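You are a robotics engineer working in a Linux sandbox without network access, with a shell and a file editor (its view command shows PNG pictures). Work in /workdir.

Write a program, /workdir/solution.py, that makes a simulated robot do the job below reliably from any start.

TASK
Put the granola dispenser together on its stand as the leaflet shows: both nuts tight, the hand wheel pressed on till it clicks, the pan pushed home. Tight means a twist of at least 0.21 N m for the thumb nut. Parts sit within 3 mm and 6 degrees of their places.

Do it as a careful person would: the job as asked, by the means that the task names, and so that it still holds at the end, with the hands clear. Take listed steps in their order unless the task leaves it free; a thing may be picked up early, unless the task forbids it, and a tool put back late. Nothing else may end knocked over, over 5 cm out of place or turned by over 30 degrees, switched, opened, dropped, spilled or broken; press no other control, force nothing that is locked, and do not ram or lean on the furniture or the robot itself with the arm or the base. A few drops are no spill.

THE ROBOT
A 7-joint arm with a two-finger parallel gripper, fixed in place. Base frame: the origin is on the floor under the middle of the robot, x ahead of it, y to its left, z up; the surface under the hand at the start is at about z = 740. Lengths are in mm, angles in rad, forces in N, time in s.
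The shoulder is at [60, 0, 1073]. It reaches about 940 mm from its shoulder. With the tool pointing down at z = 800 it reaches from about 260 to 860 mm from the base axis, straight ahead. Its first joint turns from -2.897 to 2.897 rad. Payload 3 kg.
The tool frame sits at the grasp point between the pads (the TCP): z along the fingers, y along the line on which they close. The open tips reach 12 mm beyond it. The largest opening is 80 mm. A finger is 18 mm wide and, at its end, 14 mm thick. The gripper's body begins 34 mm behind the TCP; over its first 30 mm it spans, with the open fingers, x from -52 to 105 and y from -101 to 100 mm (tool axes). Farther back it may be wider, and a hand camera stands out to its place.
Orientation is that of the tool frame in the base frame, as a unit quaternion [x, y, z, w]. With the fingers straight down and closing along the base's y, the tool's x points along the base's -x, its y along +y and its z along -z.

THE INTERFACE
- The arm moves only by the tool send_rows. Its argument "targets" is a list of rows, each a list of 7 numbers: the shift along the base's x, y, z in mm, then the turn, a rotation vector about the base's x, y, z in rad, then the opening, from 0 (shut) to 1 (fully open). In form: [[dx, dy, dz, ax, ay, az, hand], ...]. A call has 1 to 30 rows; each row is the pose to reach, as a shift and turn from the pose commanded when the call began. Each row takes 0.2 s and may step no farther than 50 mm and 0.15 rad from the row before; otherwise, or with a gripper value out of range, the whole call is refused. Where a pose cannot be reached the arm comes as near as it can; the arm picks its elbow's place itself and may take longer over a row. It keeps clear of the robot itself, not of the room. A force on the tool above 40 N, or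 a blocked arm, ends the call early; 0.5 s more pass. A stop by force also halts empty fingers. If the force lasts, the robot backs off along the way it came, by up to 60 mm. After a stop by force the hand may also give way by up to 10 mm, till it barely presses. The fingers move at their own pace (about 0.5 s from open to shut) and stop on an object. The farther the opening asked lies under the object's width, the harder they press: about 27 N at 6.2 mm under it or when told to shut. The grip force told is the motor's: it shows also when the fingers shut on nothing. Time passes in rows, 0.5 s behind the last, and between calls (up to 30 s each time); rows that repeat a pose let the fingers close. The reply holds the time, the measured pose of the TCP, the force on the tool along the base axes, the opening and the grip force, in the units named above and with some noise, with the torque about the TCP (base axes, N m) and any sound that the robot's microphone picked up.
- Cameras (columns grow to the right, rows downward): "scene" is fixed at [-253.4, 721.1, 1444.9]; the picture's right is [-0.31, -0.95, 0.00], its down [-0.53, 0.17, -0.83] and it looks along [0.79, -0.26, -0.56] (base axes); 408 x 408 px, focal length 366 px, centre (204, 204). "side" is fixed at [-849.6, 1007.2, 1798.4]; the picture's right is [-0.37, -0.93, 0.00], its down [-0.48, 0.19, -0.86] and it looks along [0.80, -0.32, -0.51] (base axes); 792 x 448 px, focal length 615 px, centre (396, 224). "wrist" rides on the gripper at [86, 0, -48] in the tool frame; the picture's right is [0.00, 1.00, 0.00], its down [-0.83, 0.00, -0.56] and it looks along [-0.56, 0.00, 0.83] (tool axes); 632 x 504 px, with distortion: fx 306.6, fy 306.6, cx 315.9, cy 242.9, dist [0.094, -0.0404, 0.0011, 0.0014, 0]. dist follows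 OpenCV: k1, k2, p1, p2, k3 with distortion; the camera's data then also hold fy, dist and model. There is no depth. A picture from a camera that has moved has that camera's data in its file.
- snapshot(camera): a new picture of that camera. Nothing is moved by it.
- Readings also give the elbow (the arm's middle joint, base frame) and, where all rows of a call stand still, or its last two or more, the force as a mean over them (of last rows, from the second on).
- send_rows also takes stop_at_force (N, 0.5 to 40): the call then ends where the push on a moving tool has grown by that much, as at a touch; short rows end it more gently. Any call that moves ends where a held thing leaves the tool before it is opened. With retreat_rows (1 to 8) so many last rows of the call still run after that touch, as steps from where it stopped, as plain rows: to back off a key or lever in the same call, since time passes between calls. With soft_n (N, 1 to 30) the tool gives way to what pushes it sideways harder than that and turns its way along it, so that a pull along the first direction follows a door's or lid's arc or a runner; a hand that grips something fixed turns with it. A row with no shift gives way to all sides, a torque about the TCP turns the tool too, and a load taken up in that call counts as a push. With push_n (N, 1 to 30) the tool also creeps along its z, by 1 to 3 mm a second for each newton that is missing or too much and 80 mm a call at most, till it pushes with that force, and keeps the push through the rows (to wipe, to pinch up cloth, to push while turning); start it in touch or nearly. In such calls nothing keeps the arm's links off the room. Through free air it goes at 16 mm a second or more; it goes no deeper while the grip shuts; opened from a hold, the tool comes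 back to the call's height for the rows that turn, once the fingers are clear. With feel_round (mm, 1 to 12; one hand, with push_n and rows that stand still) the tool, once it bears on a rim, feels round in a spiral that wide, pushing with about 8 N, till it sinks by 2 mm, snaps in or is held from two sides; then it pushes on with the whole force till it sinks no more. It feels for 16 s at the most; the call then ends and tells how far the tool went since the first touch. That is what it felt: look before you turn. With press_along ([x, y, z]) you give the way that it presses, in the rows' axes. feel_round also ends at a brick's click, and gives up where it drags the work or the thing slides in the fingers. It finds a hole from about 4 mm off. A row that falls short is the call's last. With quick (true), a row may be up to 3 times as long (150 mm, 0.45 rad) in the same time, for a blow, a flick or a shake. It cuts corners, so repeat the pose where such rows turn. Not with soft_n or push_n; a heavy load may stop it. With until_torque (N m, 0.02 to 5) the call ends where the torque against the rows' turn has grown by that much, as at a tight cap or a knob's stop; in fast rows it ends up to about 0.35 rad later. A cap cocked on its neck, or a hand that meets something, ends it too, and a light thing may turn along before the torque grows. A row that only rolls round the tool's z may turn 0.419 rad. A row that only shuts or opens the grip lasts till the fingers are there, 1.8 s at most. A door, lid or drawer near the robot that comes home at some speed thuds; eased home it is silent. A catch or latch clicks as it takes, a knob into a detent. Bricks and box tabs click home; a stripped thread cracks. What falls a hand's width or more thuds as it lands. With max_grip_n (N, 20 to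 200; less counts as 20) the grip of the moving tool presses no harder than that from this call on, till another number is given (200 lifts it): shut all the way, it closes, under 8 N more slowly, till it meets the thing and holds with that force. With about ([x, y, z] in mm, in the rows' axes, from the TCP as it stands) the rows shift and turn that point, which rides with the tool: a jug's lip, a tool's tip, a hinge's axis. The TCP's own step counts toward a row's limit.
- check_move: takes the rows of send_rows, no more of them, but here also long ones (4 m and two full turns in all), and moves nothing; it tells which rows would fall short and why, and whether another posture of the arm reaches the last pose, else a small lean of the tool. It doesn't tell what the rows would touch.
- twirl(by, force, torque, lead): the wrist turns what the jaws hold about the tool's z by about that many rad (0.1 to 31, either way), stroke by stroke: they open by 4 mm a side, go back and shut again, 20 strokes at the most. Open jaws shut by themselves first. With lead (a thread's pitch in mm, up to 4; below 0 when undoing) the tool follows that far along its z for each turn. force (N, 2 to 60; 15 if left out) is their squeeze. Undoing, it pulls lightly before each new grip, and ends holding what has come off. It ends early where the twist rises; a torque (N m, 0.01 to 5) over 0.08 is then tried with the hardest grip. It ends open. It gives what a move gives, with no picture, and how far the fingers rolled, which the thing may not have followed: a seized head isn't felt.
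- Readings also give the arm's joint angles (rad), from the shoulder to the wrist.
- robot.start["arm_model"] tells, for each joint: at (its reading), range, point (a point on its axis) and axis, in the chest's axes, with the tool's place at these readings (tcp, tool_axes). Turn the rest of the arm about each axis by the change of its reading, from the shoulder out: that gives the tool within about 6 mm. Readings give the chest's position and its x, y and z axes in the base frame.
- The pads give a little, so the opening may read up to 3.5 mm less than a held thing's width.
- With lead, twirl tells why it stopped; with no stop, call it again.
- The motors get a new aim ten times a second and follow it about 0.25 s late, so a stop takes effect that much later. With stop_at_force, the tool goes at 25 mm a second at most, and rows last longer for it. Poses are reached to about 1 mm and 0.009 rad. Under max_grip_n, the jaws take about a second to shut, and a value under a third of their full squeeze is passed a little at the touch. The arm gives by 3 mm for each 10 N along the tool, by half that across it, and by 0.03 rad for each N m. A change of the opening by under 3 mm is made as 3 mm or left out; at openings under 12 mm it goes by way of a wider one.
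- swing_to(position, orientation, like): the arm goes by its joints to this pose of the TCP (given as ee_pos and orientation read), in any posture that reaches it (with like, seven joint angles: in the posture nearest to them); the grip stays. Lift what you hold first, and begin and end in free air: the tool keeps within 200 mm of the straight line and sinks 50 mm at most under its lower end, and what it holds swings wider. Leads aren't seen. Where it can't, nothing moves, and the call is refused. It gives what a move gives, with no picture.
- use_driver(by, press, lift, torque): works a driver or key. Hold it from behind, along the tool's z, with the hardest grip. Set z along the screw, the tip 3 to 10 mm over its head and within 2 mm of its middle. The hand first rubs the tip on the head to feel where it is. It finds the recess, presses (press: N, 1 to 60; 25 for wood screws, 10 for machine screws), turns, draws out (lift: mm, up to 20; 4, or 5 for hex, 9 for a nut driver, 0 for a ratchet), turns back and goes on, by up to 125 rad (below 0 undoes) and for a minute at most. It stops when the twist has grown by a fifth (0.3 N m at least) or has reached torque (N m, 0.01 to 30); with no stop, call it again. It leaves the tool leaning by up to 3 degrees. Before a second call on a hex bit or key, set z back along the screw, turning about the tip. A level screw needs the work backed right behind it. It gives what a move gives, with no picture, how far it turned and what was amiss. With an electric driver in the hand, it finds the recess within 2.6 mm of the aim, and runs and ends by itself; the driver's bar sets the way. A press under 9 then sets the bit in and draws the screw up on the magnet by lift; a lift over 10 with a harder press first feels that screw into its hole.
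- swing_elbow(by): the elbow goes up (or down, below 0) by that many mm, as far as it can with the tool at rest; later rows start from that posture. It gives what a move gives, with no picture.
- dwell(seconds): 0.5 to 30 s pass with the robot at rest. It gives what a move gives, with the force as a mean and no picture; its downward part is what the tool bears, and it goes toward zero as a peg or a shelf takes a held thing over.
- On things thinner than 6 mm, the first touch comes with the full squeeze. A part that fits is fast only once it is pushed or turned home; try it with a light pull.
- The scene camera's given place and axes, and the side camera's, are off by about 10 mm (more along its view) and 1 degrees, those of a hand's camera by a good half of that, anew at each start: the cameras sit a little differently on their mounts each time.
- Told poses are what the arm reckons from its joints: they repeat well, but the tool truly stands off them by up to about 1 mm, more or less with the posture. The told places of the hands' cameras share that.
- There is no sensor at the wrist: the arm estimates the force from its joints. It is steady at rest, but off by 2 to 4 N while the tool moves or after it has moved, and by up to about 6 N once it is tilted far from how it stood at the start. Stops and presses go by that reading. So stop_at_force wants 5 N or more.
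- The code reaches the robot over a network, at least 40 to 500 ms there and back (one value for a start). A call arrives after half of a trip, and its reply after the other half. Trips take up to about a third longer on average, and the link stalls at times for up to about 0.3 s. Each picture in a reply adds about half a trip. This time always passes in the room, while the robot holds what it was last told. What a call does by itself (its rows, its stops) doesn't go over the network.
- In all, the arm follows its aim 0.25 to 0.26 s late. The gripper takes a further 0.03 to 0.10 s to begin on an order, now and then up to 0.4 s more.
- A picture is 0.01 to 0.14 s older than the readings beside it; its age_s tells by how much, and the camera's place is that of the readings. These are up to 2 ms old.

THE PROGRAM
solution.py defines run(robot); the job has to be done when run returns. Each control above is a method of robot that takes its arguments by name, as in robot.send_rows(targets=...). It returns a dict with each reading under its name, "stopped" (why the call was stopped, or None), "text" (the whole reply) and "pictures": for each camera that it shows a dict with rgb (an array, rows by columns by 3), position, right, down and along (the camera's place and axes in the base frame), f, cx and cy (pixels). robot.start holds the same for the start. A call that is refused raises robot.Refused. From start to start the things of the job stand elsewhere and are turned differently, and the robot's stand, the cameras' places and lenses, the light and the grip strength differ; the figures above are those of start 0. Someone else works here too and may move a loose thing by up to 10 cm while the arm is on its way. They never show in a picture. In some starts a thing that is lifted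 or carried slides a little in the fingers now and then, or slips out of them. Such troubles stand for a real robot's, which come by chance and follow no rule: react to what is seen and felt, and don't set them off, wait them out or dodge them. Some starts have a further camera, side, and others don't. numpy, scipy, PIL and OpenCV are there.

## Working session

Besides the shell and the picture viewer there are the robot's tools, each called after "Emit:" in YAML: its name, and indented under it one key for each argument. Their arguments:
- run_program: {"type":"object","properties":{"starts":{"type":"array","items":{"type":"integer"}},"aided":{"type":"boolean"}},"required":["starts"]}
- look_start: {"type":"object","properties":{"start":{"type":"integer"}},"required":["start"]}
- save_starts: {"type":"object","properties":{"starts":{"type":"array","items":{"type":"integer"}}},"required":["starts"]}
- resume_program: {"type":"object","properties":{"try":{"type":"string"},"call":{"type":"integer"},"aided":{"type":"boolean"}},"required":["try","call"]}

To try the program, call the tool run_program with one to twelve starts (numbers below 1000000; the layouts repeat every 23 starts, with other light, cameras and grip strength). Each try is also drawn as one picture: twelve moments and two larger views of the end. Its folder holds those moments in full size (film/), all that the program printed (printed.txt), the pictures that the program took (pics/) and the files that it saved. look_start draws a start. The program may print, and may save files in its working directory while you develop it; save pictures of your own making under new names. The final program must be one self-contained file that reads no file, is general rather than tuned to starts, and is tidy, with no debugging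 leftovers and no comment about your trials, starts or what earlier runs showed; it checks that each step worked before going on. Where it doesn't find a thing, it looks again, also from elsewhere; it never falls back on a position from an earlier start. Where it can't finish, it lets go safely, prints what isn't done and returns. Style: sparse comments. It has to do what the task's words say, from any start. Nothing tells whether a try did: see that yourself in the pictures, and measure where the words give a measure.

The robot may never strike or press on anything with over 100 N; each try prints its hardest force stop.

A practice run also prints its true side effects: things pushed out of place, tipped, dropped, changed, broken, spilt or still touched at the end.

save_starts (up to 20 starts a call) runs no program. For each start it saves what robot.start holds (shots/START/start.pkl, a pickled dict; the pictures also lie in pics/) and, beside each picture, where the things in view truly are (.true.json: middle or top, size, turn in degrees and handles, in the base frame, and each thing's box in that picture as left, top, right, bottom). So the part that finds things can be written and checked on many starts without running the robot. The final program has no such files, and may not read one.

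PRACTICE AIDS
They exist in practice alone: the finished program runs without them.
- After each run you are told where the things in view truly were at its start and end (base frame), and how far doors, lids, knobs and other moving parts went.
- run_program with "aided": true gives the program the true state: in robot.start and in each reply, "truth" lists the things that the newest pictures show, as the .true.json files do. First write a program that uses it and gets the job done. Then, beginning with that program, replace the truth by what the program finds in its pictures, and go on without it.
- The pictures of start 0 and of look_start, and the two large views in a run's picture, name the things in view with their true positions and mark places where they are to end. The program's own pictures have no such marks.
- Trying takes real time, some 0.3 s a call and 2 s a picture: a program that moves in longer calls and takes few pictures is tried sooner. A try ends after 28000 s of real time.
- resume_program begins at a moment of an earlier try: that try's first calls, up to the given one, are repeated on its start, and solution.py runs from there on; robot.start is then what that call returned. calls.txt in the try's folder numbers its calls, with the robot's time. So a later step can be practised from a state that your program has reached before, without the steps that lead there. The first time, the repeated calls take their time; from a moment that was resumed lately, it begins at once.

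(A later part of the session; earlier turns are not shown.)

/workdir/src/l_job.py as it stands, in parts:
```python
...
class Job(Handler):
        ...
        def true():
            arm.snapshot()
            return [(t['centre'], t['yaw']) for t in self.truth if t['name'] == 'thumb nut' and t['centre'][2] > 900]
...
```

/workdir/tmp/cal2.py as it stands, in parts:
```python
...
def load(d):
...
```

```bash
cd /workdir; cat tmp/dev.py; echo ------; cat tmp/run1.py; echo -----; cat tmp/sheet.py; echo ----; cat tmp/g1.py; ls runs
```

```text
# ======== development hooks
import pickle as _pk, traceback as _tb
_log=open('log.txt','w',buffering=1)
def L(*a): print(*a,file=_log)
_J=[None];_n=[0,0]
def _six(T): return ' '.join(f'{v:.1f}' for v in T[:3,3])+' / '+' '.join(f'{v:.1f}' for v in np.degrees(rotvec(T)))
class _Rob:
    def __init__(s,r): s._r=r;s.start=r.start;s.Refused=r.Refused
    def __getattr__(s,k):
        f=getattr(s._r,k)
        def g(**kw):
            _n[0]+=1
            r=f(**kw)
            if k=='snapshot': _n[1]+=1;_J[0].truth=r.get('truth');return r
            t=[l for l in r['text'].split('\n') if not l.startswith(('time','ee_pos','orientation','contact_force','wrist_torque','opening','finger_force','joint','elbow','chest','mean force','stops so far'))]
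            o={a:b for a,b in kw.items() if a not in('targets','position','orientation','like','press_along')}
            L(f"  #{_n[0]} {k[:5]}{len(kw.get('targets',[])) or ''} {o or ''} t{r['time']:.0f} p{r['ee_pos']} F{np.round(r['contact_force'],1).tolist()} T{r['wrist_torque']} o{r['opening']} g{r['finger_force']}",' '.join(t).replace('the force on the tool changed by as much as was asked','FORCE').replace("; the commanded pose now lies on the row's line, as far along as the tool got",'').replace('; the commanded pose is now the measured one','')[:330])
            return r
        return g
_fit0=fit;_quiet=[0];_shots=[]
def _note(solids,guess,P,q,v,others):
    n=next((n for n,s in {**SOLIDS,**{a+'+':b for a,b in SOUGHT.items()}}.items() if s is solids),'asm')
    L(f'    fit{len(_shots)} {n} q{q:.2f} d {_six(inv(guess)@P)}')
    _,uv,_=outline(solids,P,v,v.camera,others,2)
    if not hasattr(v,'num'):
        v.num=len(_shots);_pk.dump({a:b for a,b in v.__dict__.items() if a not in('image','fingers','edge_maps')},open(f'v{v.num:03d}.pkl','wb'))
    _shots.append((n,v.num,guess,P,q,uv));_pk.dump(_shots,open('fits.pkl','wb'))
def fit(solids,guess,views,spread,others=(),*a,**k):
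    P,q=_fit0(solids,guess,views,spread,others,*a,**k)
    if not _quiet[0]: _note(solids,guess,P,q,views[-1],others)
    return P,q
_cal0=Cell.calibrate
def _cal(s,v):
    _quiet[0]+=1;q=_cal0(s,v);_quiet[0]-=1
    L('calibrate',np.round(q,2),_six(s.poses['stand']),'mount',_six(inv(s.arm.told_mount)@s.arm.mount));return q
Cell.calibrate=_cal
_seek0=seek
def seek(*a,**k):
    _quiet[0]+=1
    P,m=_seek0(*a,**k);_quiet[0]-=1
    L(f'    seek {a[0]} {m:.2f}',None if P is None else _six(P));return P,m
_sih=seek_in_hand
def seek_in_hand(solids,view,others,table,H):
    _quiet[0]+=1;G,q=_sih(solids,view,others,table,H);_quiet[0]-=1
    _note(solids,view.tool@H,view.tool@G,q,view,others);return G,q
def _wrap(cls,name,show=None):
    f=getattr(cls,name)
    def g(self,*a,**k):
        L(name,*[x for x in a if isinstance(x,(str,int,float))])
        try: r=f(self,*a,**k)
        except Exception as e: L(name,'RAISED',repr(e));raise
        if show: L(name,'->',show(self,r,a))
        return r
    setattr(cls,name,g)
_tl=lambda g:g and f't{np.degrees(np.arcsin(-g.pose[2,0])):.0f}/a{np.degrees(gap(g.pose,g.entry)[1]):.0f} w{g.width}'
_wrap(Handler,'pick');_wrap(Handler,'relocate');_wrap(Handler,'grasp',lambda s,r,a:(r,_tl(a[2])))
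_wrap(Handler,'choose_draw',lambda s,r,a:(round(r[0],1),_tl(r[1])))
_wrap(Handler,'lower',lambda s,r,a:(r,_six(inv(s.poses['stand']@a[0])@s.arm.pose@s.in_hand)))
_wrap(Handler,'sight',lambda s,r,a:'in hand '+_six(s.grip.pose@s.in_hand)+' stand '+_six(s.poses['stand']))
_wrap(Handler,'measure',lambda s,r,a:(round(r[1],2),_six(inv(s.mounted[a[0]])@r[0])))
_wrap(Handler,'feel',lambda s,r,a:(r,_six(inv(s.poses['stand']@a[0])@s.arm.pose@s.in_hand)))
_wrap(Handler,'press',lambda s,r,a:r)
def _save(j,tag):
    L('STATE',tag,'call',_n[0])
    _pk.dump(dict(pose=j.arm.pose,poses=j.poses,mounted=j.mounted,table=j.table.__dict__,mount=j.arm.mount,told=j.arm.told_mount,grip=j.arm.grip,kin=j.kin.__dict__),open(f'state_{tag}.pkl','wb'))
def _load(cls,robot,path):
    d=_pk.load(open(path,'rb'))
    j=cls.__new__(cls);a=j.arm=Arm.__new__(Arm);a.robot=robot;a.clicked=False
    a.kin=j.kin=Kinematics.__new__(Kinematics);a.kin.__dict__=d['kin'];a.grip=d['grip'];a.mount=d['mount'];a.told_mount=d['told']
    j.poses,j.mounted=d['poses'],d['mounted'];j.held=j.in_hand=None
    j.table=Tabletop.__new__(Tabletop);j.table.__dict__=d['table']
    _J[0]=j;a.note(robot.dwell(seconds=0.5));L('RESUME off by',gap(a.pose,d['pose']));assert gap(a.pose,d['pose'])[0]<8
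    return j
------

def attempt(j,name,f,*a,**k):
    for _ in range(4):
        try: f(name,*a,**k);_save(j,name.replace(' ',''));return
        except Slipped:
            j.poses[name]=j.arm.pose@j.in_hand;j.held=None;j.relocate(name)
def run(robot):
    j=_load(Job,_Rob(robot),'/workdir/runs/013_start0/state_cover.pkl')
    for n in j.mounted: j.mounted[n][2,3]=SEATS[n][2,3]
    try:
        for n in ('left nut','right nut'): attempt(j,n,j.screw_on)
        attempt(j,'wheel',j.put,enough=12,force=28)
        attempt(j,'collar',j.put,enough=10,force=12)
        attempt(j,'hopper',j.put,enough=10,force=8)
        attempt(j,'lid',j.put,enough=5)
        attempt(j,'pan',j.slide_in)
        attempt(j,'tag',j.put,enough=4)
    except Exception: L(_tb.format_exc());print('failed')
-----
import pickle,sys,cv2,numpy as np
d=sys.argv[1];F=pickle.load(open(f'{d}/fits.pkl','rb'));cols=int(sys.argv[2]);sc=float(sys.argv[3])
nums=[]
for a in sys.argv[4:]:
    for i in (range(int(a.split('-')[0]),int(a.split('-')[1])+1) if '-' in a else [int(a)]):
        if i<len(F) and F[i][1] not in nums: nums.append(F[i][1])
ims=[]
for n in nums:
    im=cv2.resize(pickle.load(open(f'{d}/v{n:03d}.pkl','rb'))['rgb'][...,::-1],None,fx=sc,fy=sc,interpolation=cv2.INTER_CUBIC).copy()
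    fs=[(i,f) for i,f in enumerate(F) if f[1]==n]
    for k,(i,f) in enumerate(fs):
        for u in ((f[5]+.5)*sc).astype(int): cv2.rectangle(im,tuple(map(int,u)),(int(u[0]+(sc>1.2)),int(u[1]+(sc>1.2))),[(255,0,255),(255,255,0),(0,255,255)][k%3],-1)
    im=im[::-1,::-1].copy()
    cv2.putText(im,' '.join(f'{i}:{f[0]} {f[4]:.2f}' for i,f in fs)[:70],(4,im.shape[0]-8),0,.5,(255,255,255),1)
    ims.append(im)
while len(ims)%cols: ims.append(ims[0]*0)
cv2.imwrite('/workdir/tmp/a.png',np.vstack([np.hstack(ims[i:i+cols]) for i in range(0,len(ims),cols)]))
----
exec(open('tmp/off.py').read())
W=pickle.load(open('tmp/worlds.pkl','rb'))
class R: pass
names=sys.argv[1:] or list(SEATS)
tl=lambda g:f't{np.degrees(np.arcsin(-g.pose[2,0])):.0f}/a{np.degrees(gap(g.pose,g.entry)[1]):.0f}'
for s in STARTS:
    r=R();r.start=pickle.load(open(f'shots/{s}/start.pkl','rb'))
    h=Planner(r);_,tr=survey(s)
    tr['left nut']=tr.pop('nut');tr['right nut']=tr.pop('nut2')
    h.poses={**tr,'stand':W[s][0]['stand'],'leaflet':W[s][0]['leaflet']};out=[];t=time.time()
    for n in list(SEATS)[:-2]+['pan','tag']:
        if n in names:
          tg=h.poses['stand']@(shift(y=-40)@SEATS[n] if n=='pan' else SEATS[n])
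          rr=np.hypot(h.poses[n][0,3]-60,h.poses[n][1,3])
          c,g,P=h.choose_grip(n,h.poses[n],tg,h.things(n))
          o=f'{n} r{rr:.0f} {c:.1f}'+(' '+tl(g) if g else '')
          if c>6:
            c,g,P,S=h.choose_draw(n,tg)
            o+=f' draw {c:.1f}'
            if g: o+=f' {tl(g)} {(inv(h.poses["stand"])@S@P-inv(h.poses["stand"])@P)[:2,3].round()} {yaw_of(S):.1f}'
          out.append(o)
        del h.poses[n];h.mounted[n]=SEATS[n]
    print(s,' | '.join(out),round(time.time()-t))
002_start1
004_start1
005_start1
006_start6
007_start0
007_start10
007_start13
007_start16
007_start17
007_start2
007_start21
007_start22
007_start3
007_start5
007_start6
007_start7
008_start1
009_start1
010_start1
011_start1
012_start0
013_start0
014_start0
015_start0
```

View /workdir/start0/pics/000_scene.png

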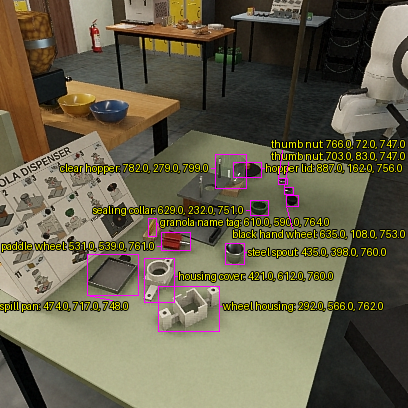

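```bash
cd /workdir; ls runs/015_start0 | head -30; grep -n "pick\|STATE\|RAISED" runs/015_start0/log.txt; sed -n '/STATE rightnut/,$p' runs/015_start0/log.txt | cut -c1-260
```

```text
calls.txt
film
film.png
fits.pkl
log.txt
pics
printed.txt
solution.py
state_collar.pkl
state_hopper.pkl
state_leftnut.pkl
state_lid.pkl
state_rightnut.pkl
state_wheel.pkl
v000.pkl
v001.pkl
v003.pkl
v005.pkl
v007.pkl
v009.pkl
v010.pkl
v012.pkl
v014.pkl
v016.pkl
v018.pkl
v019.pkl
v021.pkl
v023.pkl
v025.pkl
v026.pkl
3:pick left nut
145:STATE leftnut call 127
146:pick right nut
248:STATE rightnut call 213
249:pick wheel
287:STATE wheel call 235
288:pick collar
304:pick collar
345:STATE collar call 270
346:pick hopper
385:STATE hopper call 292
386:pick lid
402:pick lid
414:pick RAISED Slipped('it slipped out of the fingers')
418:pick lid
452:STATE lid call 335
453:pick pan
STATE rightnut call 213
pick wheel
grasp wheel wheel
  #214 send_3  t733 p[684.0, 353.3, 975.6] F[0.1, -0.4, -1.8] T[0.09, 0.01, -0.06] o52.5 g0.0 
  #215 send_27  t739 p[672.3, 107.2, 803.6] F[-2.2, 0.7, -3.2] T[-0.05, 0.24, 0.03] o52.5 g0.0 
    fit18 wheel q0.67 d 1.6 0.3 -0.3 / 0.0 0.0 0.0
  #217 send_3  t740 p[670.2, 108.2, 799.2] F[-2.1, 0.9, -2.4] T[-0.04, 0.13, 0.08] o52.5 g0.1 
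  #218 send_5 {'stop_at_force': 8} t742 p[654.5, 108.3, 780.6] F[-1.7, 1.5, -2.9] T[-0.07, 0.27, 0.04] o52.5 g0.0 
  #219 send_12 {'stop_at_force': 7} t745 p[635.2, 107.9, 757.8] F[-2.3, 1.1, -2.7] T[-0.04, 0.03, -0.01] o52.5 g0.1 
  #220 send_3  t746 p[635.1, 107.7, 757.5] F[-1.7, 2.1, -2.7] T[-0.07, 0.12, 0.14] o36.2 g27.0 
grasp -> (True, 't-40/a0 w36.6')
  #221 send_4  t747 p[635.3, 107.7, 771.5] F[-2.2, 1.0, -4.7] T[-0.07, 0.35, 0.01] o36.2 g26.9 
  #222 send_6  t749 p[635.1, 107.8, 816.6] F[-0.8, 1.1, -4.7] T[-0.16, 0.37, -0.03] o36.2 g27.3 
  #223 send_26  t755 p[565.9, 326.8, 892.6] F[-2.7, -1.3, 0.7] T[-0.04, 0.14, -0.22] o36.2 g27.2 
sight
    fit19 wheel q0.47 d -0.6 -0.1 1.4 / -0.7 -0.6 -0.0
    fit20 asm q0.68 d 0.7 -0.9 -0.6 / -0.0 -0.0 0.3
sight -> in hand -0.6 -0.1 1.4 / -0.7 -0.6 -0.0 stand 639.0 398.2 739.9 / 0.1 0.1 -45.0
  #225 send_4  t758 p[585.7, 342.8, 891.9] F[-3.1, 0.0, 0.0] T[0.05, 0.1, -0.24] o36.2 g26.7 
sight
    fit21 wheel q0.53 d 2.1 -0.6 1.3 / -0.1 -10.1 -0.1
    fit22 asm q0.67 d 0.2 0.0 -0.3 / -0.0 -0.0 0.1
sight -> in hand 1.5 -0.7 2.7 / -0.8 -10.7 -0.1 stand 639.2 398.1 739.6 / 0.1 0.0 -45.0
lower 17
  #227 send_5  t762 p[590.2, 347.0, 891.2] F[-4.1, 0.0, -1.2] T[0.25, 0.05, -0.29] o36.2 g27.1 
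  #228 send_16 {'stop_at_force': 6} t764 p[600.7, 356.1, 892.4] F[-4.2, -0.9, 0.3] T[0.16, 0.15, -0.38] o36.2 g27.3 stopped in row 11: FORCE
  #229 send_7 {'stop_at_force': 6} t766 p[600.7, 356.2, 892.4] F[-2.9, -1.9, -0.6] T[0.25, 0.12, -0.36] o36.2 g27.4 stopped in row 2: FORCE
lower -> (np.float64(6.410602252904047), '1.1 -0.2 6.4 / 0.0 -0.2 0.2')
press 28
  #230 send_23 {'stop_at_force': 28} t771 p[607.3, 365.5, 891.4] F[-19.4, -17.8, 2.4] T[0.12, 0.08, -0.3] o36.2 g27.1 heard: snap
  #231 send_4  t772 p[606.9, 365.4, 891.5] F[-0.5, -2.4, -2.3] T[0.13, 0.1, -0.36] o36.2 g27.1 
press -> -4.813144620101033
  #232 send_3  t773 p[605.8, 366.3, 891.9] F[-3.1, -1.1, -0.2] T[0.09, 0.14, -0.38] o46.1 g0.0 
  #233 send_3  t774 p[607.0, 354.1, 894.4] F[-2.1, 0.7, -1.8] T[0.25, 0.22, -0.18] o46.1 g0.1 
  #234 send_5  t776 p[610.2, 315.3, 902.0] F[-2.2, 0.0, -0.8] T[0.16, 0.26, -0.1] o46.1 g0.0 
measure wheel
    fit23 asm q0.66 d -0.2 0.0 0.5 / -0.1 0.1 0.1
    fit24 wheel q0.53 d -0.7 -0.2 -0.5 / -0.6 -1.4 0.0
measure -> (np.float64(0.53), '-0.7 -0.2 -0.5 / -0.6 -1.4 0.0')
STATE wheel call 235
pick collar
grasp collar collar
  #236 send_3  t778 p[610.2, 315.3, 902.0] F[-2.3, -0.1, -0.8] T[0.16, 0.26, -0.11] o72.0 g0.0 
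  #237 send_23  t784 p[627.5, 231.4, 826.2] F[-1.7, 1.3, -0.4] T[-0.06, -0.09, 0.17] o72.0 g0.0 
    fit25 collar q0.61 d -0.2 -0.1 0.9 / 0.0 -0.0 -0.0
  #239 send_3  t785 p[627.2, 230.9, 823.1] F[-0.8, 1.4, 0.5] T[-0.14, -0.06, 0.14] o72.0 g0.0 
  #240 send_6 {'stop_at_force': 8} t787 p[626.6, 231.5, 797.7] F[-0.8, 0.6, 0.0] T[-0.02, -0.1, 0.14] o72.0 g0.0 
  #241 send_12 {'stop_at_force': 7} t790 p[627.0, 231.5, 767.4] F[0.1, 1.0, -0.3] T[-0.05, -0.09, -0.07] o72.0 g0.1 
  #242 send_3  t791 p[627.1, 231.6, 767.5] F[0.3, 1.0, -0.4] T[-0.03, -0.07, -0.04] o56.6 g27.5 
grasp -> (True, 't0/a0 w56')
  #243 send_4  t792 p[626.6, 231.0, 781.7] F[-0.8, 0.6, -1.4] T[0.07, -0.09, -0.02] o56.6 g26.9 
  #244 send_6  t794 p[626.7, 231.3, 827.1] F[0.3, 1.5, -1.6] T[-0.13, 0.05, -0.07] o56.6 g26.9 
  #245 send_20  t796 p[561.8, 204.7, 954.5] F[-0.4, 0.9, -1.6] T[0.0, 0.02, -0.02] o0.0 g19.3 heard: thud stopped in row 7: the held thing left the tool
relocate collar
  #246 send_6  t798 p[487.8, 181.5, 1051.6] F[0.0, 2.2, -3.2] T[-0.19, 0.1, 0.02] o0.0 g19.1 
    seek collar 0.88 597.6 205.0 740.1 / 0.0 -0.0 -0.0
pick collar
grasp collar collar
  #248 send_3  t801 p[488.1, 181.5, 1051.3] F[0.1, 2.3, -3.0] T[-0.19, 0.11, 0.01] o71.7 g0.1 
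  #249 send_9  t803 p[597.5, 204.7, 826.7] F[0.1, 1.7, -0.3] T[-0.13, -0.02, 0.08] o71.7 g0.0 
    fit26 collar q0.57 d 0.4 0.8 0.8 / 0.0 -0.1 -0.0
  #251 send_3  t804 p[597.5, 205.5, 823.0] F[-1.6, 1.7, -0.5] T[-0.13, -0.07, -0.02] o71.7 g0.1 
  #252 send_6 {'stop_at_force': 8} t806 p[598.0, 205.8, 798.0] F[-1.5, 0.6, -1.0] T[0.01, 0.0, 0.01] o71.7 g0.0 
  #253 send_13 {'stop_at_force': 7} t809 p[597.6, 205.8, 768.1] F[-0.3, 0.6, -0.7] T[0.02, 0.06, 0.02] o71.7 g0.1 
  #254 send_3  t811 p[597.5, 205.8, 768.1] F[-0.1, 0.7, -0.5] T[0.0, 0.07, 0.03] o56.3 g26.8 
grasp -> (True, 't0/a0 w56')
  #255 send_4  t812 p[597.8, 205.8, 781.9] F[-1.0, 1.1, -0.9] T[-0.09, -0.17, -0.03] o56.3 g26.6 
  #256 send_6  t814 p[597.6, 205.6, 826.3] F[-0.6, 0.9, -1.6] T[-0.01, -0.07, 0.0] o56.3 g26.9 
  #257 send_15  t818 p[639.8, 397.7, 998.5] F[-0.4, -0.2, -1.6] T[0.09, -0.12, 0.07] o56.3 g26.8 
sight
    fit27 collar q0.72 d -1.0 -0.2 0.3 / -0.1 0.3 0.0
    fit28 asm q0.75 d -0.6 0.4 1.1 / -0.1 0.0 -0.0
sight -> in hand -1.0 -0.2 0.3 / -0.1 0.3 0.0 stand 639.0 398.8 740.6 / 0.0 0.1 -45.0
  #259 send_4  t820 p[640.0, 399.9, 975.4] F[-0.3, 1.7, -2.1] T[-0.01, -0.05, -0.01] o56.3 g27.2 
sight
    fit29 collar q0.77 d 0.1 -0.0 -0.0 / 0.0 -0.0 0.0
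    fit30 asm q0.74 d 0.1 0.3 0.1 / -0.0 0.0 0.0
sight -> in hand -0.9 -0.2 0.2 / -0.1 0.3 0.0 stand 639.3 398.9 740.8 / -0.0 0.1 -45.0
lower 14
  #261 send_2  t821 p[640.5, 399.7, 970.0] F[-0.4, 1.3, -0.6] T[-0.07, 0.06, 0.01] o56.3 g27.0 
  #262 send_15 {'stop_at_force': 6} t823 p[639.7, 398.8, 965.0] F[-0.8, -0.8, -0.1] T[0.07, 0.04, 0.0] o56.3 g26.7 stopped in row 7: FORCE
  #263 send_11 {'stop_at_force': 6} t824 p[640.3, 399.4, 966.4] F[-3.2, -0.4, 2.4] T[0.07, 0.08, 0.06] o56.3 g27.3 stopped in row 2: FORCE
lower -> (np.float64(13.68374019677755), '-0.1 -0.0 13.7 / -0.0 0.3 0.0')
feel
  #264 send_2 {'push_n': 7, 'feel_round': 3} t827 p[638.8, 398.8, 953.6] F[-1.2, 0.1, 0.3] T[0.14, -0.16, 0.08] o56.3 g27.0 the tool went since the first touch: [-1.0, -0.5, -12.8] stopped in row 2: it sank and bears again, or is held from two sides
feel -> (np.float64(0.874013196512962), '-1.4 0.0 0.9 / -0.3 -0.4 -0.1')
press 12
  #265 send_16 {'stop_at_force': 12} t829 p[639.1, 398.8, 953.5] F[-4.9, -3.0, 0.1] T[0.12, -0.07, 0.03] o56.3 g27.2 stopped in row 8: FORCE
  #266 send_1  t830 p[639.3, 398.8, 953.6] F[-9.5, -5.5, 1.0] T[0.05, 0.04, 0.07] o56.3 g27.0 
press -> 0.7791846628987109
  #267 send_3  t832 p[639.3, 398.7, 953.6] F[-0.5, 0.9, -1.6] T[0.01, 0.0, 0.01] o65.3 g0.1 
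  #268 send_3  t833 p[642.0, 400.0, 966.0] F[0.1, 0.2, -1.5] T[0.06, -0.02, -0.13] o65.3 g0.0 
  #269 send_5  t834 p[642.1, 399.5, 1006.4] F[-0.4, 1.0, -1.6] T[-0.04, -0.05, 0.02] o65.3 g0.1 
measure collar
    fit31 asm q0.77 d -0.1 -0.1 -0.4 / -0.0 0.0 -0.0
    fit32 collar q0.76 d -1.7 -0.2 2.6 / -0.0 0.4 -0.0
measure -> (np.float64(0.76), '-1.7 -0.2 2.6 / -0.0 0.4 -0.0')
STATE collar call 270
pick hopper
grasp hopper hopper
  #271 send_3  t837 p[642.4, 400.3, 1005.6] F[-0.6, 0.9, -1.8] T[-0.07, 0.0, 0.08] o18.2 g0.0 
  #272 send_11  t840 p[800.5, 231.3, 906.6] F[0.2, 0.9, 0.0] T[-0.03, 0.06, 0.02] o18.2 g0.1 
    fit33 drainer+ q0.74 d 1.1 -0.2 0.6 / -0.1 -0.1 -0.2
    fit34 hopper q0.72 d -0.2 -0.1 0.1 / -0.0 0.1 0.0
  #274 send_3  t842 p[801.8, 231.9, 901.9] F[-0.4, 1.7, -0.7] T[-0.1, -0.04, 0.07] o18.2 g0.1 
  #275 send_5 {'stop_at_force': 8} t843 p[801.4, 231.8, 876.6] F[-1.0, 0.8, 0.7] T[0.04, -0.05, 0.11] o18.2 g0.2 
  #276 send_12 {'stop_at_force': 7} t846 p[801.3, 231.6, 846.5] F[-0.6, 1.9, -0.2] T[-0.11, -0.04, 0.03] o18.2 g0.1 
  #277 send_3  t848 p[801.2, 231.7, 846.7] F[-1.9, 0.9, -0.5] T[0.13, -0.11, 0.02] o4.8 g26.8 
grasp -> (True, 't0/a0 w2.5')
  #278 send_4  t849 p[800.7, 231.3, 861.2] F[-0.8, 0.7, -2.2] T[-0.04, -0.12, 0.02] o4.8 g27.0 
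  #279 send_6  t851 p[800.8, 231.5, 905.8] F[-1.4, 0.4, -2.1] T[-0.04, -0.08, 0.05] o4.5 g26.9 
  #280 send_14  t854 p[665.0, 354.9, 1085.8] F[0.8, 0.7, -1.8] T[0.05, 0.07, 0.0] o4.5 g27.3 
sight
    fit35 hopper q0.72 d -1.7 -0.7 -10.9 / 0.1 1.1 -0.0
    fit36 asm q0.78 d 0.2 -0.4 0.2 / -0.0 0.1 -0.0
sight -> in hand -1.7 -0.7 -10.9 / 0.1 1.1 -0.0 stand 639.1 398.5 740.9 / -0.0 0.2 -45.0
  #282 send_2  t858 p[665.3, 354.4, 1072.4] F[-1.6, 1.2, -1.7] T[0.0, -0.2, -0.01] o4.5 g26.9 
sight
    fit37 hopper q0.68 d -1.2 -0.1 0.3 / -0.0 0.3 -0.0
    fit38 asm q0.77 d -0.1 0.2 -0.2 / -0.0 0.0 0.0
sight -> in hand -2.9 -0.8 -10.6 / 0.0 1.3 -0.0 stand 639.2 398.7 740.8 / -0.0 0.2 -45.0
lower 23
  #284 send_2  t862 p[665.7, 355.3, 1066.6] F[-0.9, 0.8, -1.2] T[0.1, -0.08, 0.14] o4.5 g27.2 
  #285 send_19 {'stop_at_force': 6} t866 p[665.8, 354.5, 1043.7] F[-0.1, 0.5, -0.9] T[-0.04, -0.13, 0.05] o4.5 g26.7 stopped in row 18: FORCE
  #286 send_5 {'stop_at_force': 6} t868 p[665.2, 355.5, 1043.4] F[-0.4, 0.6, -1.7] T[0.03, -0.09, -0.07] o4.5 g26.4 stopped in row 5: FORCE
lower -> (np.float64(2.4325659710951726), '-0.5 0.4 2.4 / -0.0 0.1 0.3')
press 8
  #287 send_18 {'stop_at_force': 8} t870 p[665.1, 355.1, 1043.2] F[-1.0, 0.8, -0.2] T[-0.09, -0.1, 0.03] o4.5 g26.8 stopped in row 7: FORCE
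  #288 send_1  t871 p[665.8, 355.3, 1044.4] F[-2.0, 0.9, -1.3] T[-0.13, 0.05, 0.04] o4.5 g27.0 
press -> 2.5689513423117916
  #289 send_3  t872 p[666.0, 355.3, 1044.4] F[-1.8, 1.0, -1.5] T[-0.05, -0.07, 0.0] o11.5 g0.1 
  #290 send_3  t873 p[665.7, 355.5, 1056.6] F[0.5, 1.4, -3.1] T[-0.13, 0.08, 0.02] o11.5 g0.1 
  #291 send_4  t875 p[664.8, 354.7, 1096.4] F[-1.2, 0.9, -0.9] T[0.07, -0.18, 0.0] o11.5 g0.0 
measure hopper
    fit39 asm q0.79 d -0.1 -0.3 -0.3 / -0.0 0.0 -0.0
    fit40 hopper q0.59 d 0.8 0.9 0.5 / 0.1 0.6 -0.0
measure -> (np.float64(0.59), '0.8 0.9 0.5 / 0.1 0.6 -0.0')
STATE hopper call 292
pick lid
grasp lid lid
  #293 send_3  t877 p[664.9, 354.6, 1096.2] F[-1.1, 0.9, -0.8] T[0.08, -0.19, -0.01] o37.8 g0.0 
  #294 send_16  t881 p[861.2, 154.5, 825.0] F[-1.4, 0.6, 0.5] T[0.07, -0.19, 0.05] o37.8 g0.1 
    fit41 lid q0.75 d 1.5 0.7 0.6 / -0.0 -0.1 -0.0
  #296 send_3  t882 p[864.1, 156.2, 821.3] F[0.8, 0.2, 1.2] T[0.12, 0.06, 0.07] o37.8 g0.0 
  #297 send_6 {'stop_at_force': 8} t884 p[874.6, 158.7, 798.5] F[-0.3, 0.1, 0.8] T[0.09, -0.08, 0.21] o37.8 g0.1 
  #298 send_12 {'stop_at_force': 7} t887 p[886.8, 162.5, 771.5] F[-0.5, 0.3, 0.3] T[0.19, -0.05, 0.15] o37.8 g0.1 
  #299 send_3  t888 p[886.8, 162.5, 771.5] F[-0.4, 0.2, 0.3] T[0.21, -0.07, 0.16] o21.4 g26.7 
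grasp -> (True, 't25/a0 w21.8')
  #300 send_4  t890 p[886.7, 162.4, 785.1] F[-0.3, -0.3, -1.2] T[0.12, -0.07, 0.06] o21.4 g27.7 
  #301 send_6  t892 p[886.6, 162.0, 830.7] F[-0.2, 0.8, -0.8] T[0.03, 0.02, 0.17] o21.4 g27.2 
  #302 send_23  t893 p[898.3, 164.3, 909.4] F[-0.3, 1.0, 0.9] T[0.13, 0.01, 0.05] o0.0 g21.5 stopped in row 4: the held thing left the tool
relocate lid
  #303 send_8  t895 p[762.8, 143.7, 1051.4] F[-1.1, 1.1, -1.5] T[-0.05, -0.02, 0.02] o0.0 g21.0 
    seek lid 0.97 886.1 166.8 739.8 / -0.0 0.0 0.0
pick lid
grasp lid lid
  #305 send_3  t898 p[762.7, 143.6, 1050.9] F[-1.0, 1.1, -1.0] T[-0.05, -0.14, -0.02] o38.1 g0.0 
  #306 send_9  t901 p[861.0, 160.4, 825.0] F[0.2, -0.4, 0.4] T[0.26, 0.03, 0.1] o38.1 g0.0 
    fit42 lid q0.75 d 1.8 0.9 0.2 / 0.0 -0.1 -0.0
  #308 send_3  t902 p[865.2, 161.3, 820.9] F[-0.6, 0.9, 0.6] T[0.09, -0.1, 0.07] o38.1 g0.1 
  #309 send_6 {'stop_at_force': 8} t904 p[875.6, 164.3, 797.7] F[-0.1, -0.2, 1.0] T[0.19, 0.01, 0.19] o38.1 g0.1 
  #310 send_12 {'stop_at_force': 7} t907 p[888.4, 167.7, 770.6] F[-1.0, 0.1, -0.1] T[0.12, -0.13, 0.06] o38.1 g0.1 
  #311 send_3  t909 p[887.8, 167.7, 771.6] F[-1.0, 0.0, 0.4] T[0.11, -0.06, 0.09] o21.4 g26.9 
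grasp -> (True, 't25/a0 w21.8')
  #312 send_4  t910 p[887.5, 167.8, 785.4] F[-1.3, 0.6, -1.1] T[0.08, -0.15, -0.06] o21.4 g27.6 
  #313 send_6  t912 p[887.8, 167.5, 830.8] F[0.7, 0.5, -0.3] T[0.06, 0.02, 0.04] o0.0 g21.2 stopped in row 6: the held thing left the tool
pick RAISED Slipped('it slipped out of the fingers')
relocate lid
  #314 send_9  t914 p[760.6, 147.7, 1050.8] F[-1.4, 1.4, -2.1] T[-0.08, -0.05, 0.03] o0.0 g21.0 
    seek lid 0.96 888.4 162.2 739.8 / -0.0 0.0 0.0
pick lid
grasp lid lid
  #316 send_3  t917 p[760.7, 147.8, 1051.0] F[-0.3, 1.4, -1.5] T[-0.07, 0.03, 0.01] o38.1 g0.1 
  #317 send_9  t919 p[863.6, 155.8, 825.4] F[0.2, 0.4, 0.1] T[0.06, -0.1, 0.14] o38.1 g0.1 
    fit43 lid q0.75 d 1.0 0.5 -0.1 / -0.0 -0.1 -0.0
  #319 send_3  t921 p[866.8, 157.1, 820.7] F[0.2, 1.2, 0.4] T[0.05, -0.02, 0.06] o38.1 g0.0 
  #320 send_6 {'stop_at_force': 8} t922 p[877.1, 159.3, 798.0] F[-1.3, 1.8, 0.7] T[-0.09, -0.14, 0.0] o38.1 g0.0 
  #321 send_13 {'stop_at_force': 7} t926 p[889.6, 162.7, 770.5] F[-0.2, 1.4, 0.7] T[-0.09, -0.11, 0.21] o38.1 g0.1 
  #322 send_3  t927 p[889.6, 162.7, 770.5] F[-0.1, 1.2, 0.6] T[-0.03, -0.17, 0.21] o21.4 g27.3 
grasp -> (True, 't25/a0 w21.8')
  #323 send_4  t928 p[889.4, 162.7, 784.2] F[-0.2, -1.3, -1.3] T[0.35, 0.03, 0.09] o21.4 g26.8 
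  #324 send_6  t930 p[890.0, 162.6, 829.8] F[-0.6, 0.2, -2.7] T[0.23, -0.26, 0.13] o21.4 g27.5 
  #325 send_23  t936 p[640.5, 398.6, 1102.7] F[1.3, -1.5, -0.4] T[0.31, 0.16, 0.16] o21.4 g27.3 
sight
    fit44 lid q0.78 d 0.0 -0.2 0.9 / -0.1 -0.4 0.0
    fit45 asm q0.43 d -0.1 0.3 0.4 / 0.0 0.0 -0.0
sight -> in hand 0.0 -0.2 0.9 / -0.1 -0.4 0.0 stand 639.3 399.0 741.1 / -0.0 0.2 -45.1
  #327 send_4  t937 p[641.0, 398.8, 1077.0] F[-1.7, 0.7, -0.6] T[0.01, -0.25, 0.06] o21.4 g27.5 
sight
    fit46 lid q0.80 d -0.0 0.1 0.0 / -0.0 0.0 0.0
    fit47 asm q0.38 d 0.0 0.1 0.5 / -0.0 -0.0 0.1
sight -> in hand 0.0 -0.1 0.9 / -0.1 -0.3 0.0 stand 639.3 399.0 741.1 / -0.0 0.2 -45.1
lower 8
  #329 send_2  t939 p[640.0, 399.1, 1072.1] F[-0.5, 0.6, 0.8] T[0.17, -0.13, 0.17] o21.4 g27.2 
  #330 send_12 {'stop_at_force': 6} t942 p[640.3, 398.3, 1062.9] F[-0.8, 0.5, 1.2] T[-0.02, -0.11, 0.01] o21.4 g27.2 stopped in row 12: FORCE
  #331 send_5 {'stop_at_force': 6} t943 p[640.8, 399.1, 1063.0] F[-0.2, 1.1, 1.1] T[0.04, -0.11, -0.03] o21.4 g27.2 stopped in row 5: FORCE
lower -> (np.float64(1.96813416518048), '0.4 0.0 2.0 / -0.0 -0.1 -0.4')
  #332 send_3  t945 p[640.9, 399.0, 1063.0] F[-1.0, 1.1, 0.7] T[0.06, -0.16, -0.04] o31.4 g0.1 
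  #333 send_3  t946 p[636.3, 396.7, 1073.0] F[-0.3, 1.0, 0.8] T[-0.06, -0.07, 0.11] o31.4 g0.1 
  #334 send_4  t947 p[622.1, 388.3, 1109.9] F[-0.2, 0.9, -0.2] T[-0.01, -0.01, 0.16] o31.4 g0.1 
measure lid
    fit48 asm q0.66 d -0.4 -1.3 -0.1 / 0.0 -0.0 0.1
    fit49 lid q0.63 d 1.0 -0.2 1.2 / -0.1 -2.0 -0.0
measure -> (np.float64(0.63), '1.0 -0.2 1.2 / -0.1 -2.0 -0.0')
STATE lid call 335
pick pan
choose_draw pan
choose_draw -> (np.float64(6.4), 't20/a0 w22')
grasp pan pan
  #336 send_3  t956 p[622.2, 388.2, 1110.1] F[0.3, 1.3, -0.5] T[-0.02, 0.0, 0.11] o38.4 g0.0 
  #337 send_18  t960 p[498.9, 670.4, 813.7] F[-2.1, 0.0, 0.1] T[0.16, -0.2, -0.01] o38.4 g0.0 
    fit50 pan q0.79 d 0.8 -0.3 0.3 / -0.0 0.0 -0.5
  #339 send_3  t962 p[499.9, 672.5, 809.9] F[-0.2, 0.6, -0.5] T[0.05, -0.2, 0.01] o38.4 g0.1 
  #340 send_5 {'stop_at_force': 8} t963 p[504.7, 679.3, 787.2] F[-1.5, 1.2, -0.5] T[0.09, -0.14, 0.0] o38.4 g0.0 
  #341 send_13 {'stop_at_force': 7} t967 p[511.7, 686.9, 757.9] F[-0.1, 0.1, 0.1] T[0.22, -0.03, 0.15] o38.4 g0.0 
  #342 send_3  t968 p[511.7, 686.9, 758.0] F[-0.4, 0.3, 0.2] T[0.23, -0.12, 0.17] o22.7 g27.4 
grasp -> (True, 't20/a0 w22')
  #343 send_9  t970 p[476.5, 625.8, 758.7] F[0.4, 0.9, 1.4] T[-0.07, 0.04, 0.2] o22.7 g27.0 
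  #344 send_3  t972 p[476.6, 625.8, 758.7] F[0.2, 0.4, 1.5] T[0.01, 0.01, 0.19] o37.8 g0.1 
  #345 send_6  t973 p[464.2, 609.5, 815.0] F[-1.3, 1.4, -1.0] T[0.03, -0.17, -0.05] o37.8 g0.0 
grasp pan pan
  #346 send_3  t975 p[464.2, 609.7, 815.1] F[-1.1, 1.7, -0.9] T[0.01, -0.16, -0.05] o41.6 g0.0 
  #347 send_16  t979 p[497.0, 609.7, 813.6] F[-1.7, 0.4, -1.9] T[0.09, -0.02, -0.02] o41.6 g0.2 
  #348 swing  t981 p[496.9, 609.7, 814.0] F[-0.9, 2.0, -1.9] T[-0.01, -0.04, 0.08] o41.6 g0.1 
    fit51 pan q0.75 d -0.5 0.5 -1.3 / -0.0 0.1 0.1
  #350 send_3  t982 p[495.1, 610.9, 807.3] F[-0.4, -0.4, -2.1] T[0.23, 0.1, 0.05] o41.6 g0.1 
  #351 send_5 {'stop_at_force': 8} t984 p[488.1, 616.6, 784.1] F[-1.0, 0.3, -1.3] T[0.0, -0.15, 0.11] o41.6 g0.0 
  #352 send_12 {'stop_at_force': 7} t986 p[479.9, 622.2, 755.3] F[-0.4, 1.8, -2.3] T[0.03, 0.06, 0.08] o41.6 g0.0 
  #353 send_3  t988 p[480.0, 622.2, 755.4] F[-0.1, 1.4, -2.1] T[0.03, 0.05, 0.09] o27.8 g26.7 
grasp -> (True, 't20/a0 w26')
  #354 send_4  t989 p[479.8, 622.5, 769.6] F[-2.2, 0.8, -4.3] T[0.13, -0.01, -0.01] o27.8 g26.9 
  #355 send_6  t991 p[480.1, 621.7, 814.1] F[-1.7, 0.8, -3.3] T[0.13, -0.2, 0.08] o27.8 g26.9 
Traceback (most recent call last):
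  File "solution.py", line 1566, in run
    attempt(j,'pan',j.slide_in)
    ~~~~~~~^^^^^^^^^^^^^^^^^^^^
  File "solution.py", line 1554, in attempt
    try: f(name,*a,**k);_save(j,name.replace(' ',''));return
         ~^^^^^^^^^^^^^
  File "solution.py", line 1458, in slide_in
    self.put(name, shift(y=-40) @ home)
    ~~~~~~~~^^^^^^^^^^^^^^^^^^^^^^^^^^^
  File "solution.py", line 1401, in put
    self.insert(seat, enough)
    ~~~~~~~~~~~^^^^^^^^^^^^^^
  File "solution.py", line 1362, in insert
    self.bring(seat, entry + 8)
    ~~~~~~~~~~^^^^^^^^^^^^^^^^^
  File "solution.py", line 1327, in bring
    self.travel(self.tool_at(seat, height + 25))
    ~~~~~~~~~~~^^^^^^^^^^^^^^^^^^^^^^^^^^^^^^^^^
  File "solution.py", line 982, in travel
    raise Failed('no free way')
<run_path>.Failed: no free way
```

```bash
cd /workdir; cat tmp/off.py; echo; cat tmp/ih.py; ls shots; ls runs/015_start0/film; python3 - <<'E'
import json,glob
f=glob.glob('/workdir/shots/0/pics/*scene.true.json')[0]
d=json.load(open(f))
print(type(d))
for t in (d if isinstance(d,list) else d.get('things',d)): print(t)
E
```

```text
import pickle,glob,time,json,sys
for f in sorted(glob.glob('/workdir/src/[a-z]_*.py')): exec(compile(open(f).read(),f,'exec'))
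NAMES={'steel spout':'spout','wheel housing':'housing','housing cover':'cover','paddle wheel':'paddle','sealing collar':'collar','clear hopper':'hopper','hopper lid':'lid','spill pan':'pan','granola name tag':'tag','thumb nut':'nut','black hand wheel':'wheel','draining block':'drainer','card block':'block'}
def truth_poses(tr):
    out={}
    for t in tr:
        n=NAMES.get(t['name'])
        if not n: continue
        T=level(t['centre'][0],t['centre'][1],t['foot_top_z'][0],np.radians(t['yaw']))
        if n in('paddle','pan'): T=T@shift(y=10.3)
        if n in out: n+='2'
        out[n]=T
    if 'hopper' in out: out['drainer']=shift(z=-3)@out['hopper']
    if 'tag' in out: out['block']=shift(z=-4)@out['tag']
    return out
def survey(s):
    o,m=pickle.load(open(f'/workdir/runs/007_start{s}/survey.pkl','rb'))
    vs=[View(p,camera_pose(p)@inv(m),camera_pose(p),80) for p,_ in o]
    tr=json.load(open(glob.glob(f'/workdir/shots/{s}/pics/*side*.true.json')[0] if glob.glob(f'/workdir/shots/{s}/pics/*side*.true.json') else glob.glob(f'/workdir/shots/{s}/pics/*scene*.true.json')[0]))['things']
    return vs,truth_poses(tr)
STARTS=(0,2,3,5,6,7,10,13,16,17,21,22)
def moved(solids,T):
    import copy
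    out=[]
    for s in solids:
        c=copy.copy(s);c.frame=T@s.frame;out.append(c)
    return out
def overlay(v,things,sc=1):
    im=cv2.resize(v.rgb[...,::-1],None,fx=sc,fy=sc,interpolation=cv2.INTER_CUBIC).copy()
    for i,(s,T) in enumerate(things):
        _,uv,_=outline(s,T,v,v.camera,things[:i]+things[i+1:],3 if sc==1 else 2)
        for u in ((uv+.5)*sc).astype(int):
            if sc>1: cv2.circle(im,tuple(map(int,u)),1,(255,0,255),-1)
            else: im[u[1],u[0]]=(255,0,255)
    return im[::-1,::-1]

import sys;sys.argv=sys.argv[:1]
exec(open('/workdir/tmp/cal2.py').read().split("if __name__")[0])
d='runs/012_start0';V,m=load(d)
c=Cell.__new__(Cell);c.arm=types.SimpleNamespace();c.table=Tabletop(V[:3]);c.remount(m,V);c.poses={'stand':level(640,400,740,-.785)};c.calibrate(V)
F=pickle.load(open(d+'/fits.pkl','rb'))
def lv(p):
    v=View.__new__(View);v.__dict__=pickle.load(open(p,'rb'));v.image=v.rgb.astype(np.float32);v.camera=v.tool@c.arm.mount;return v
for i in (9,11,13,15,17,19,21):
    v=lv(f'{d}/v{F[i][1]:03d}.pkl');g=[x for x in GRIPS['housing']]
    g=min(g,key=lambda g:gap(v.tool@inv(g.pose),F[i][2])[1]+g.cost*.01).pose
    t=time.time();H,q=seek_in_hand(SOLIDS['housing'],v,[],c.table,inv(g));D=H@g
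    P,q2=fit(SOLIDS['stand'],c.poses['stand'],[v],FIXED,[(SOLIDS['housing'],v.tool@H)],(5,3,2),2.)
    print(i,round(q,2),D[:3,3].round(1),np.degrees(rotvec(D)).round(1),round(time.time()-t,1),round(q2,2),P[:3,3].round(1))
0
1
10
11
12
13
14
15
16
17
18
19
2
20
21
22
23
24
25
3
4
5
6
7
8
9
00_178s.png
01_209s.png
02_248s.png
03_279s.png
04_332s.png
05_395s.png
06_462s.png
07_563s.png
08_666s.png
09_742s.png
10_871s.png
11_991s.png
<class 'dict'>
{'name': 'steel spout', 'centre': [435.0, 398.0, 760.0], 'size': [48.0, 48.0, 40.0], 'yaw': -26.0, 'tilt': 0, 'foot_top_z': [740.0, 780.0], 'box': [225, 243, 244, 264]}
{'name': 'wheel housing', 'centre': [292.0, 566.0, 762.0], 'size': [150.0, 58.0, 44.0], 'yaw': -76.0, 'tilt': 0, 'foot_top_z': [740.0, 784.0], 'box': [158, 286, 219, 331]}
{'name': 'housing cover', 'centre': [421.0, 612.0, 760.0], 'size': [150.0, 58.0, 40.0], 'yaw': -34.0, 'tilt': 0, 'foot_top_z': [740.0, 780.0], 'box': [144, 258, 174, 302]}
{'name': 'paddle wheel', 'centre': [531.0, 539.0, 761.0], 'size': [47.0, 42.0, 84.0], 'yaw': -32.0, 'tilt': 90, 'foot_top_z': [740.0, 782.0], 'box': [161, 232, 190, 250]}
{'name': 'sealing collar', 'centre': [629.0, 232.0, 751.0], 'size': [56.0, 56.0, 23.0], 'yaw': -15.0, 'tilt': 0, 'foot_top_z': [740.0, 763.0], 'box': [250, 200, 268, 215]}
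{'name': 'clear hopper', 'centre': [782.0, 279.0, 799.0], 'size': [104.0, 104.0, 112.0], 'yaw': -37.0, 'tilt': 0, 'foot_top_z': [743.0, 855.0], 'box': [215, 154, 246, 188]}
{'name': 'hopper lid', 'centre': [887.0, 162.0, 756.0], 'size': [108.0, 108.0, 32.0], 'yaw': -46.0, 'tilt': 0, 'foot_top_z': [740.0, 772.0], 'box': [233, 162, 261, 177]}
{'name': 'spill pan', 'centre': [474.0, 717.0, 748.0], 'size': [90.0, 120.0, 16.0], 'yaw': 51.0, 'tilt': 0, 'foot_top_z': [740.0, 756.0], 'box': [87, 254, 138, 295]}
{'name': 'granola name tag', 'centre': [610.0, 590.0, 764.0], 'size': [50.0, 4.0, 40.0], 'yaw': -32.0, 'tilt': 0, 'foot_top_z': [744.0, 784.0], 'box': [148, 218, 156, 236]}
{'name': 'thumb nut', 'centre': [703.0, 83.0, 747.0], 'size': [29.0, 28.0, 15.0], 'yaw': -28.0, 'tilt': 0, 'foot_top_z': [740.0, 755.0], 'box': [284, 187, 293, 194]}
{'name': 'thumb nut', 'centre': [766.0, 72.0, 747.0], 'size': [29.0, 28.0, 15.0], 'yaw': -66.0, 'tilt': 0, 'foot_top_z': [740.0, 755.0], 'box': [278, 178, 287, 184]}
{'name': 'black hand wheel', 'centre': [635.0, 108.0, 753.0], 'size': [37.0, 37.0, 26.0], 'yaw': -43.0, 'tilt': 0, 'foot_top_z': [740.0, 766.0], 'box': [286, 195, 298, 206]}
```

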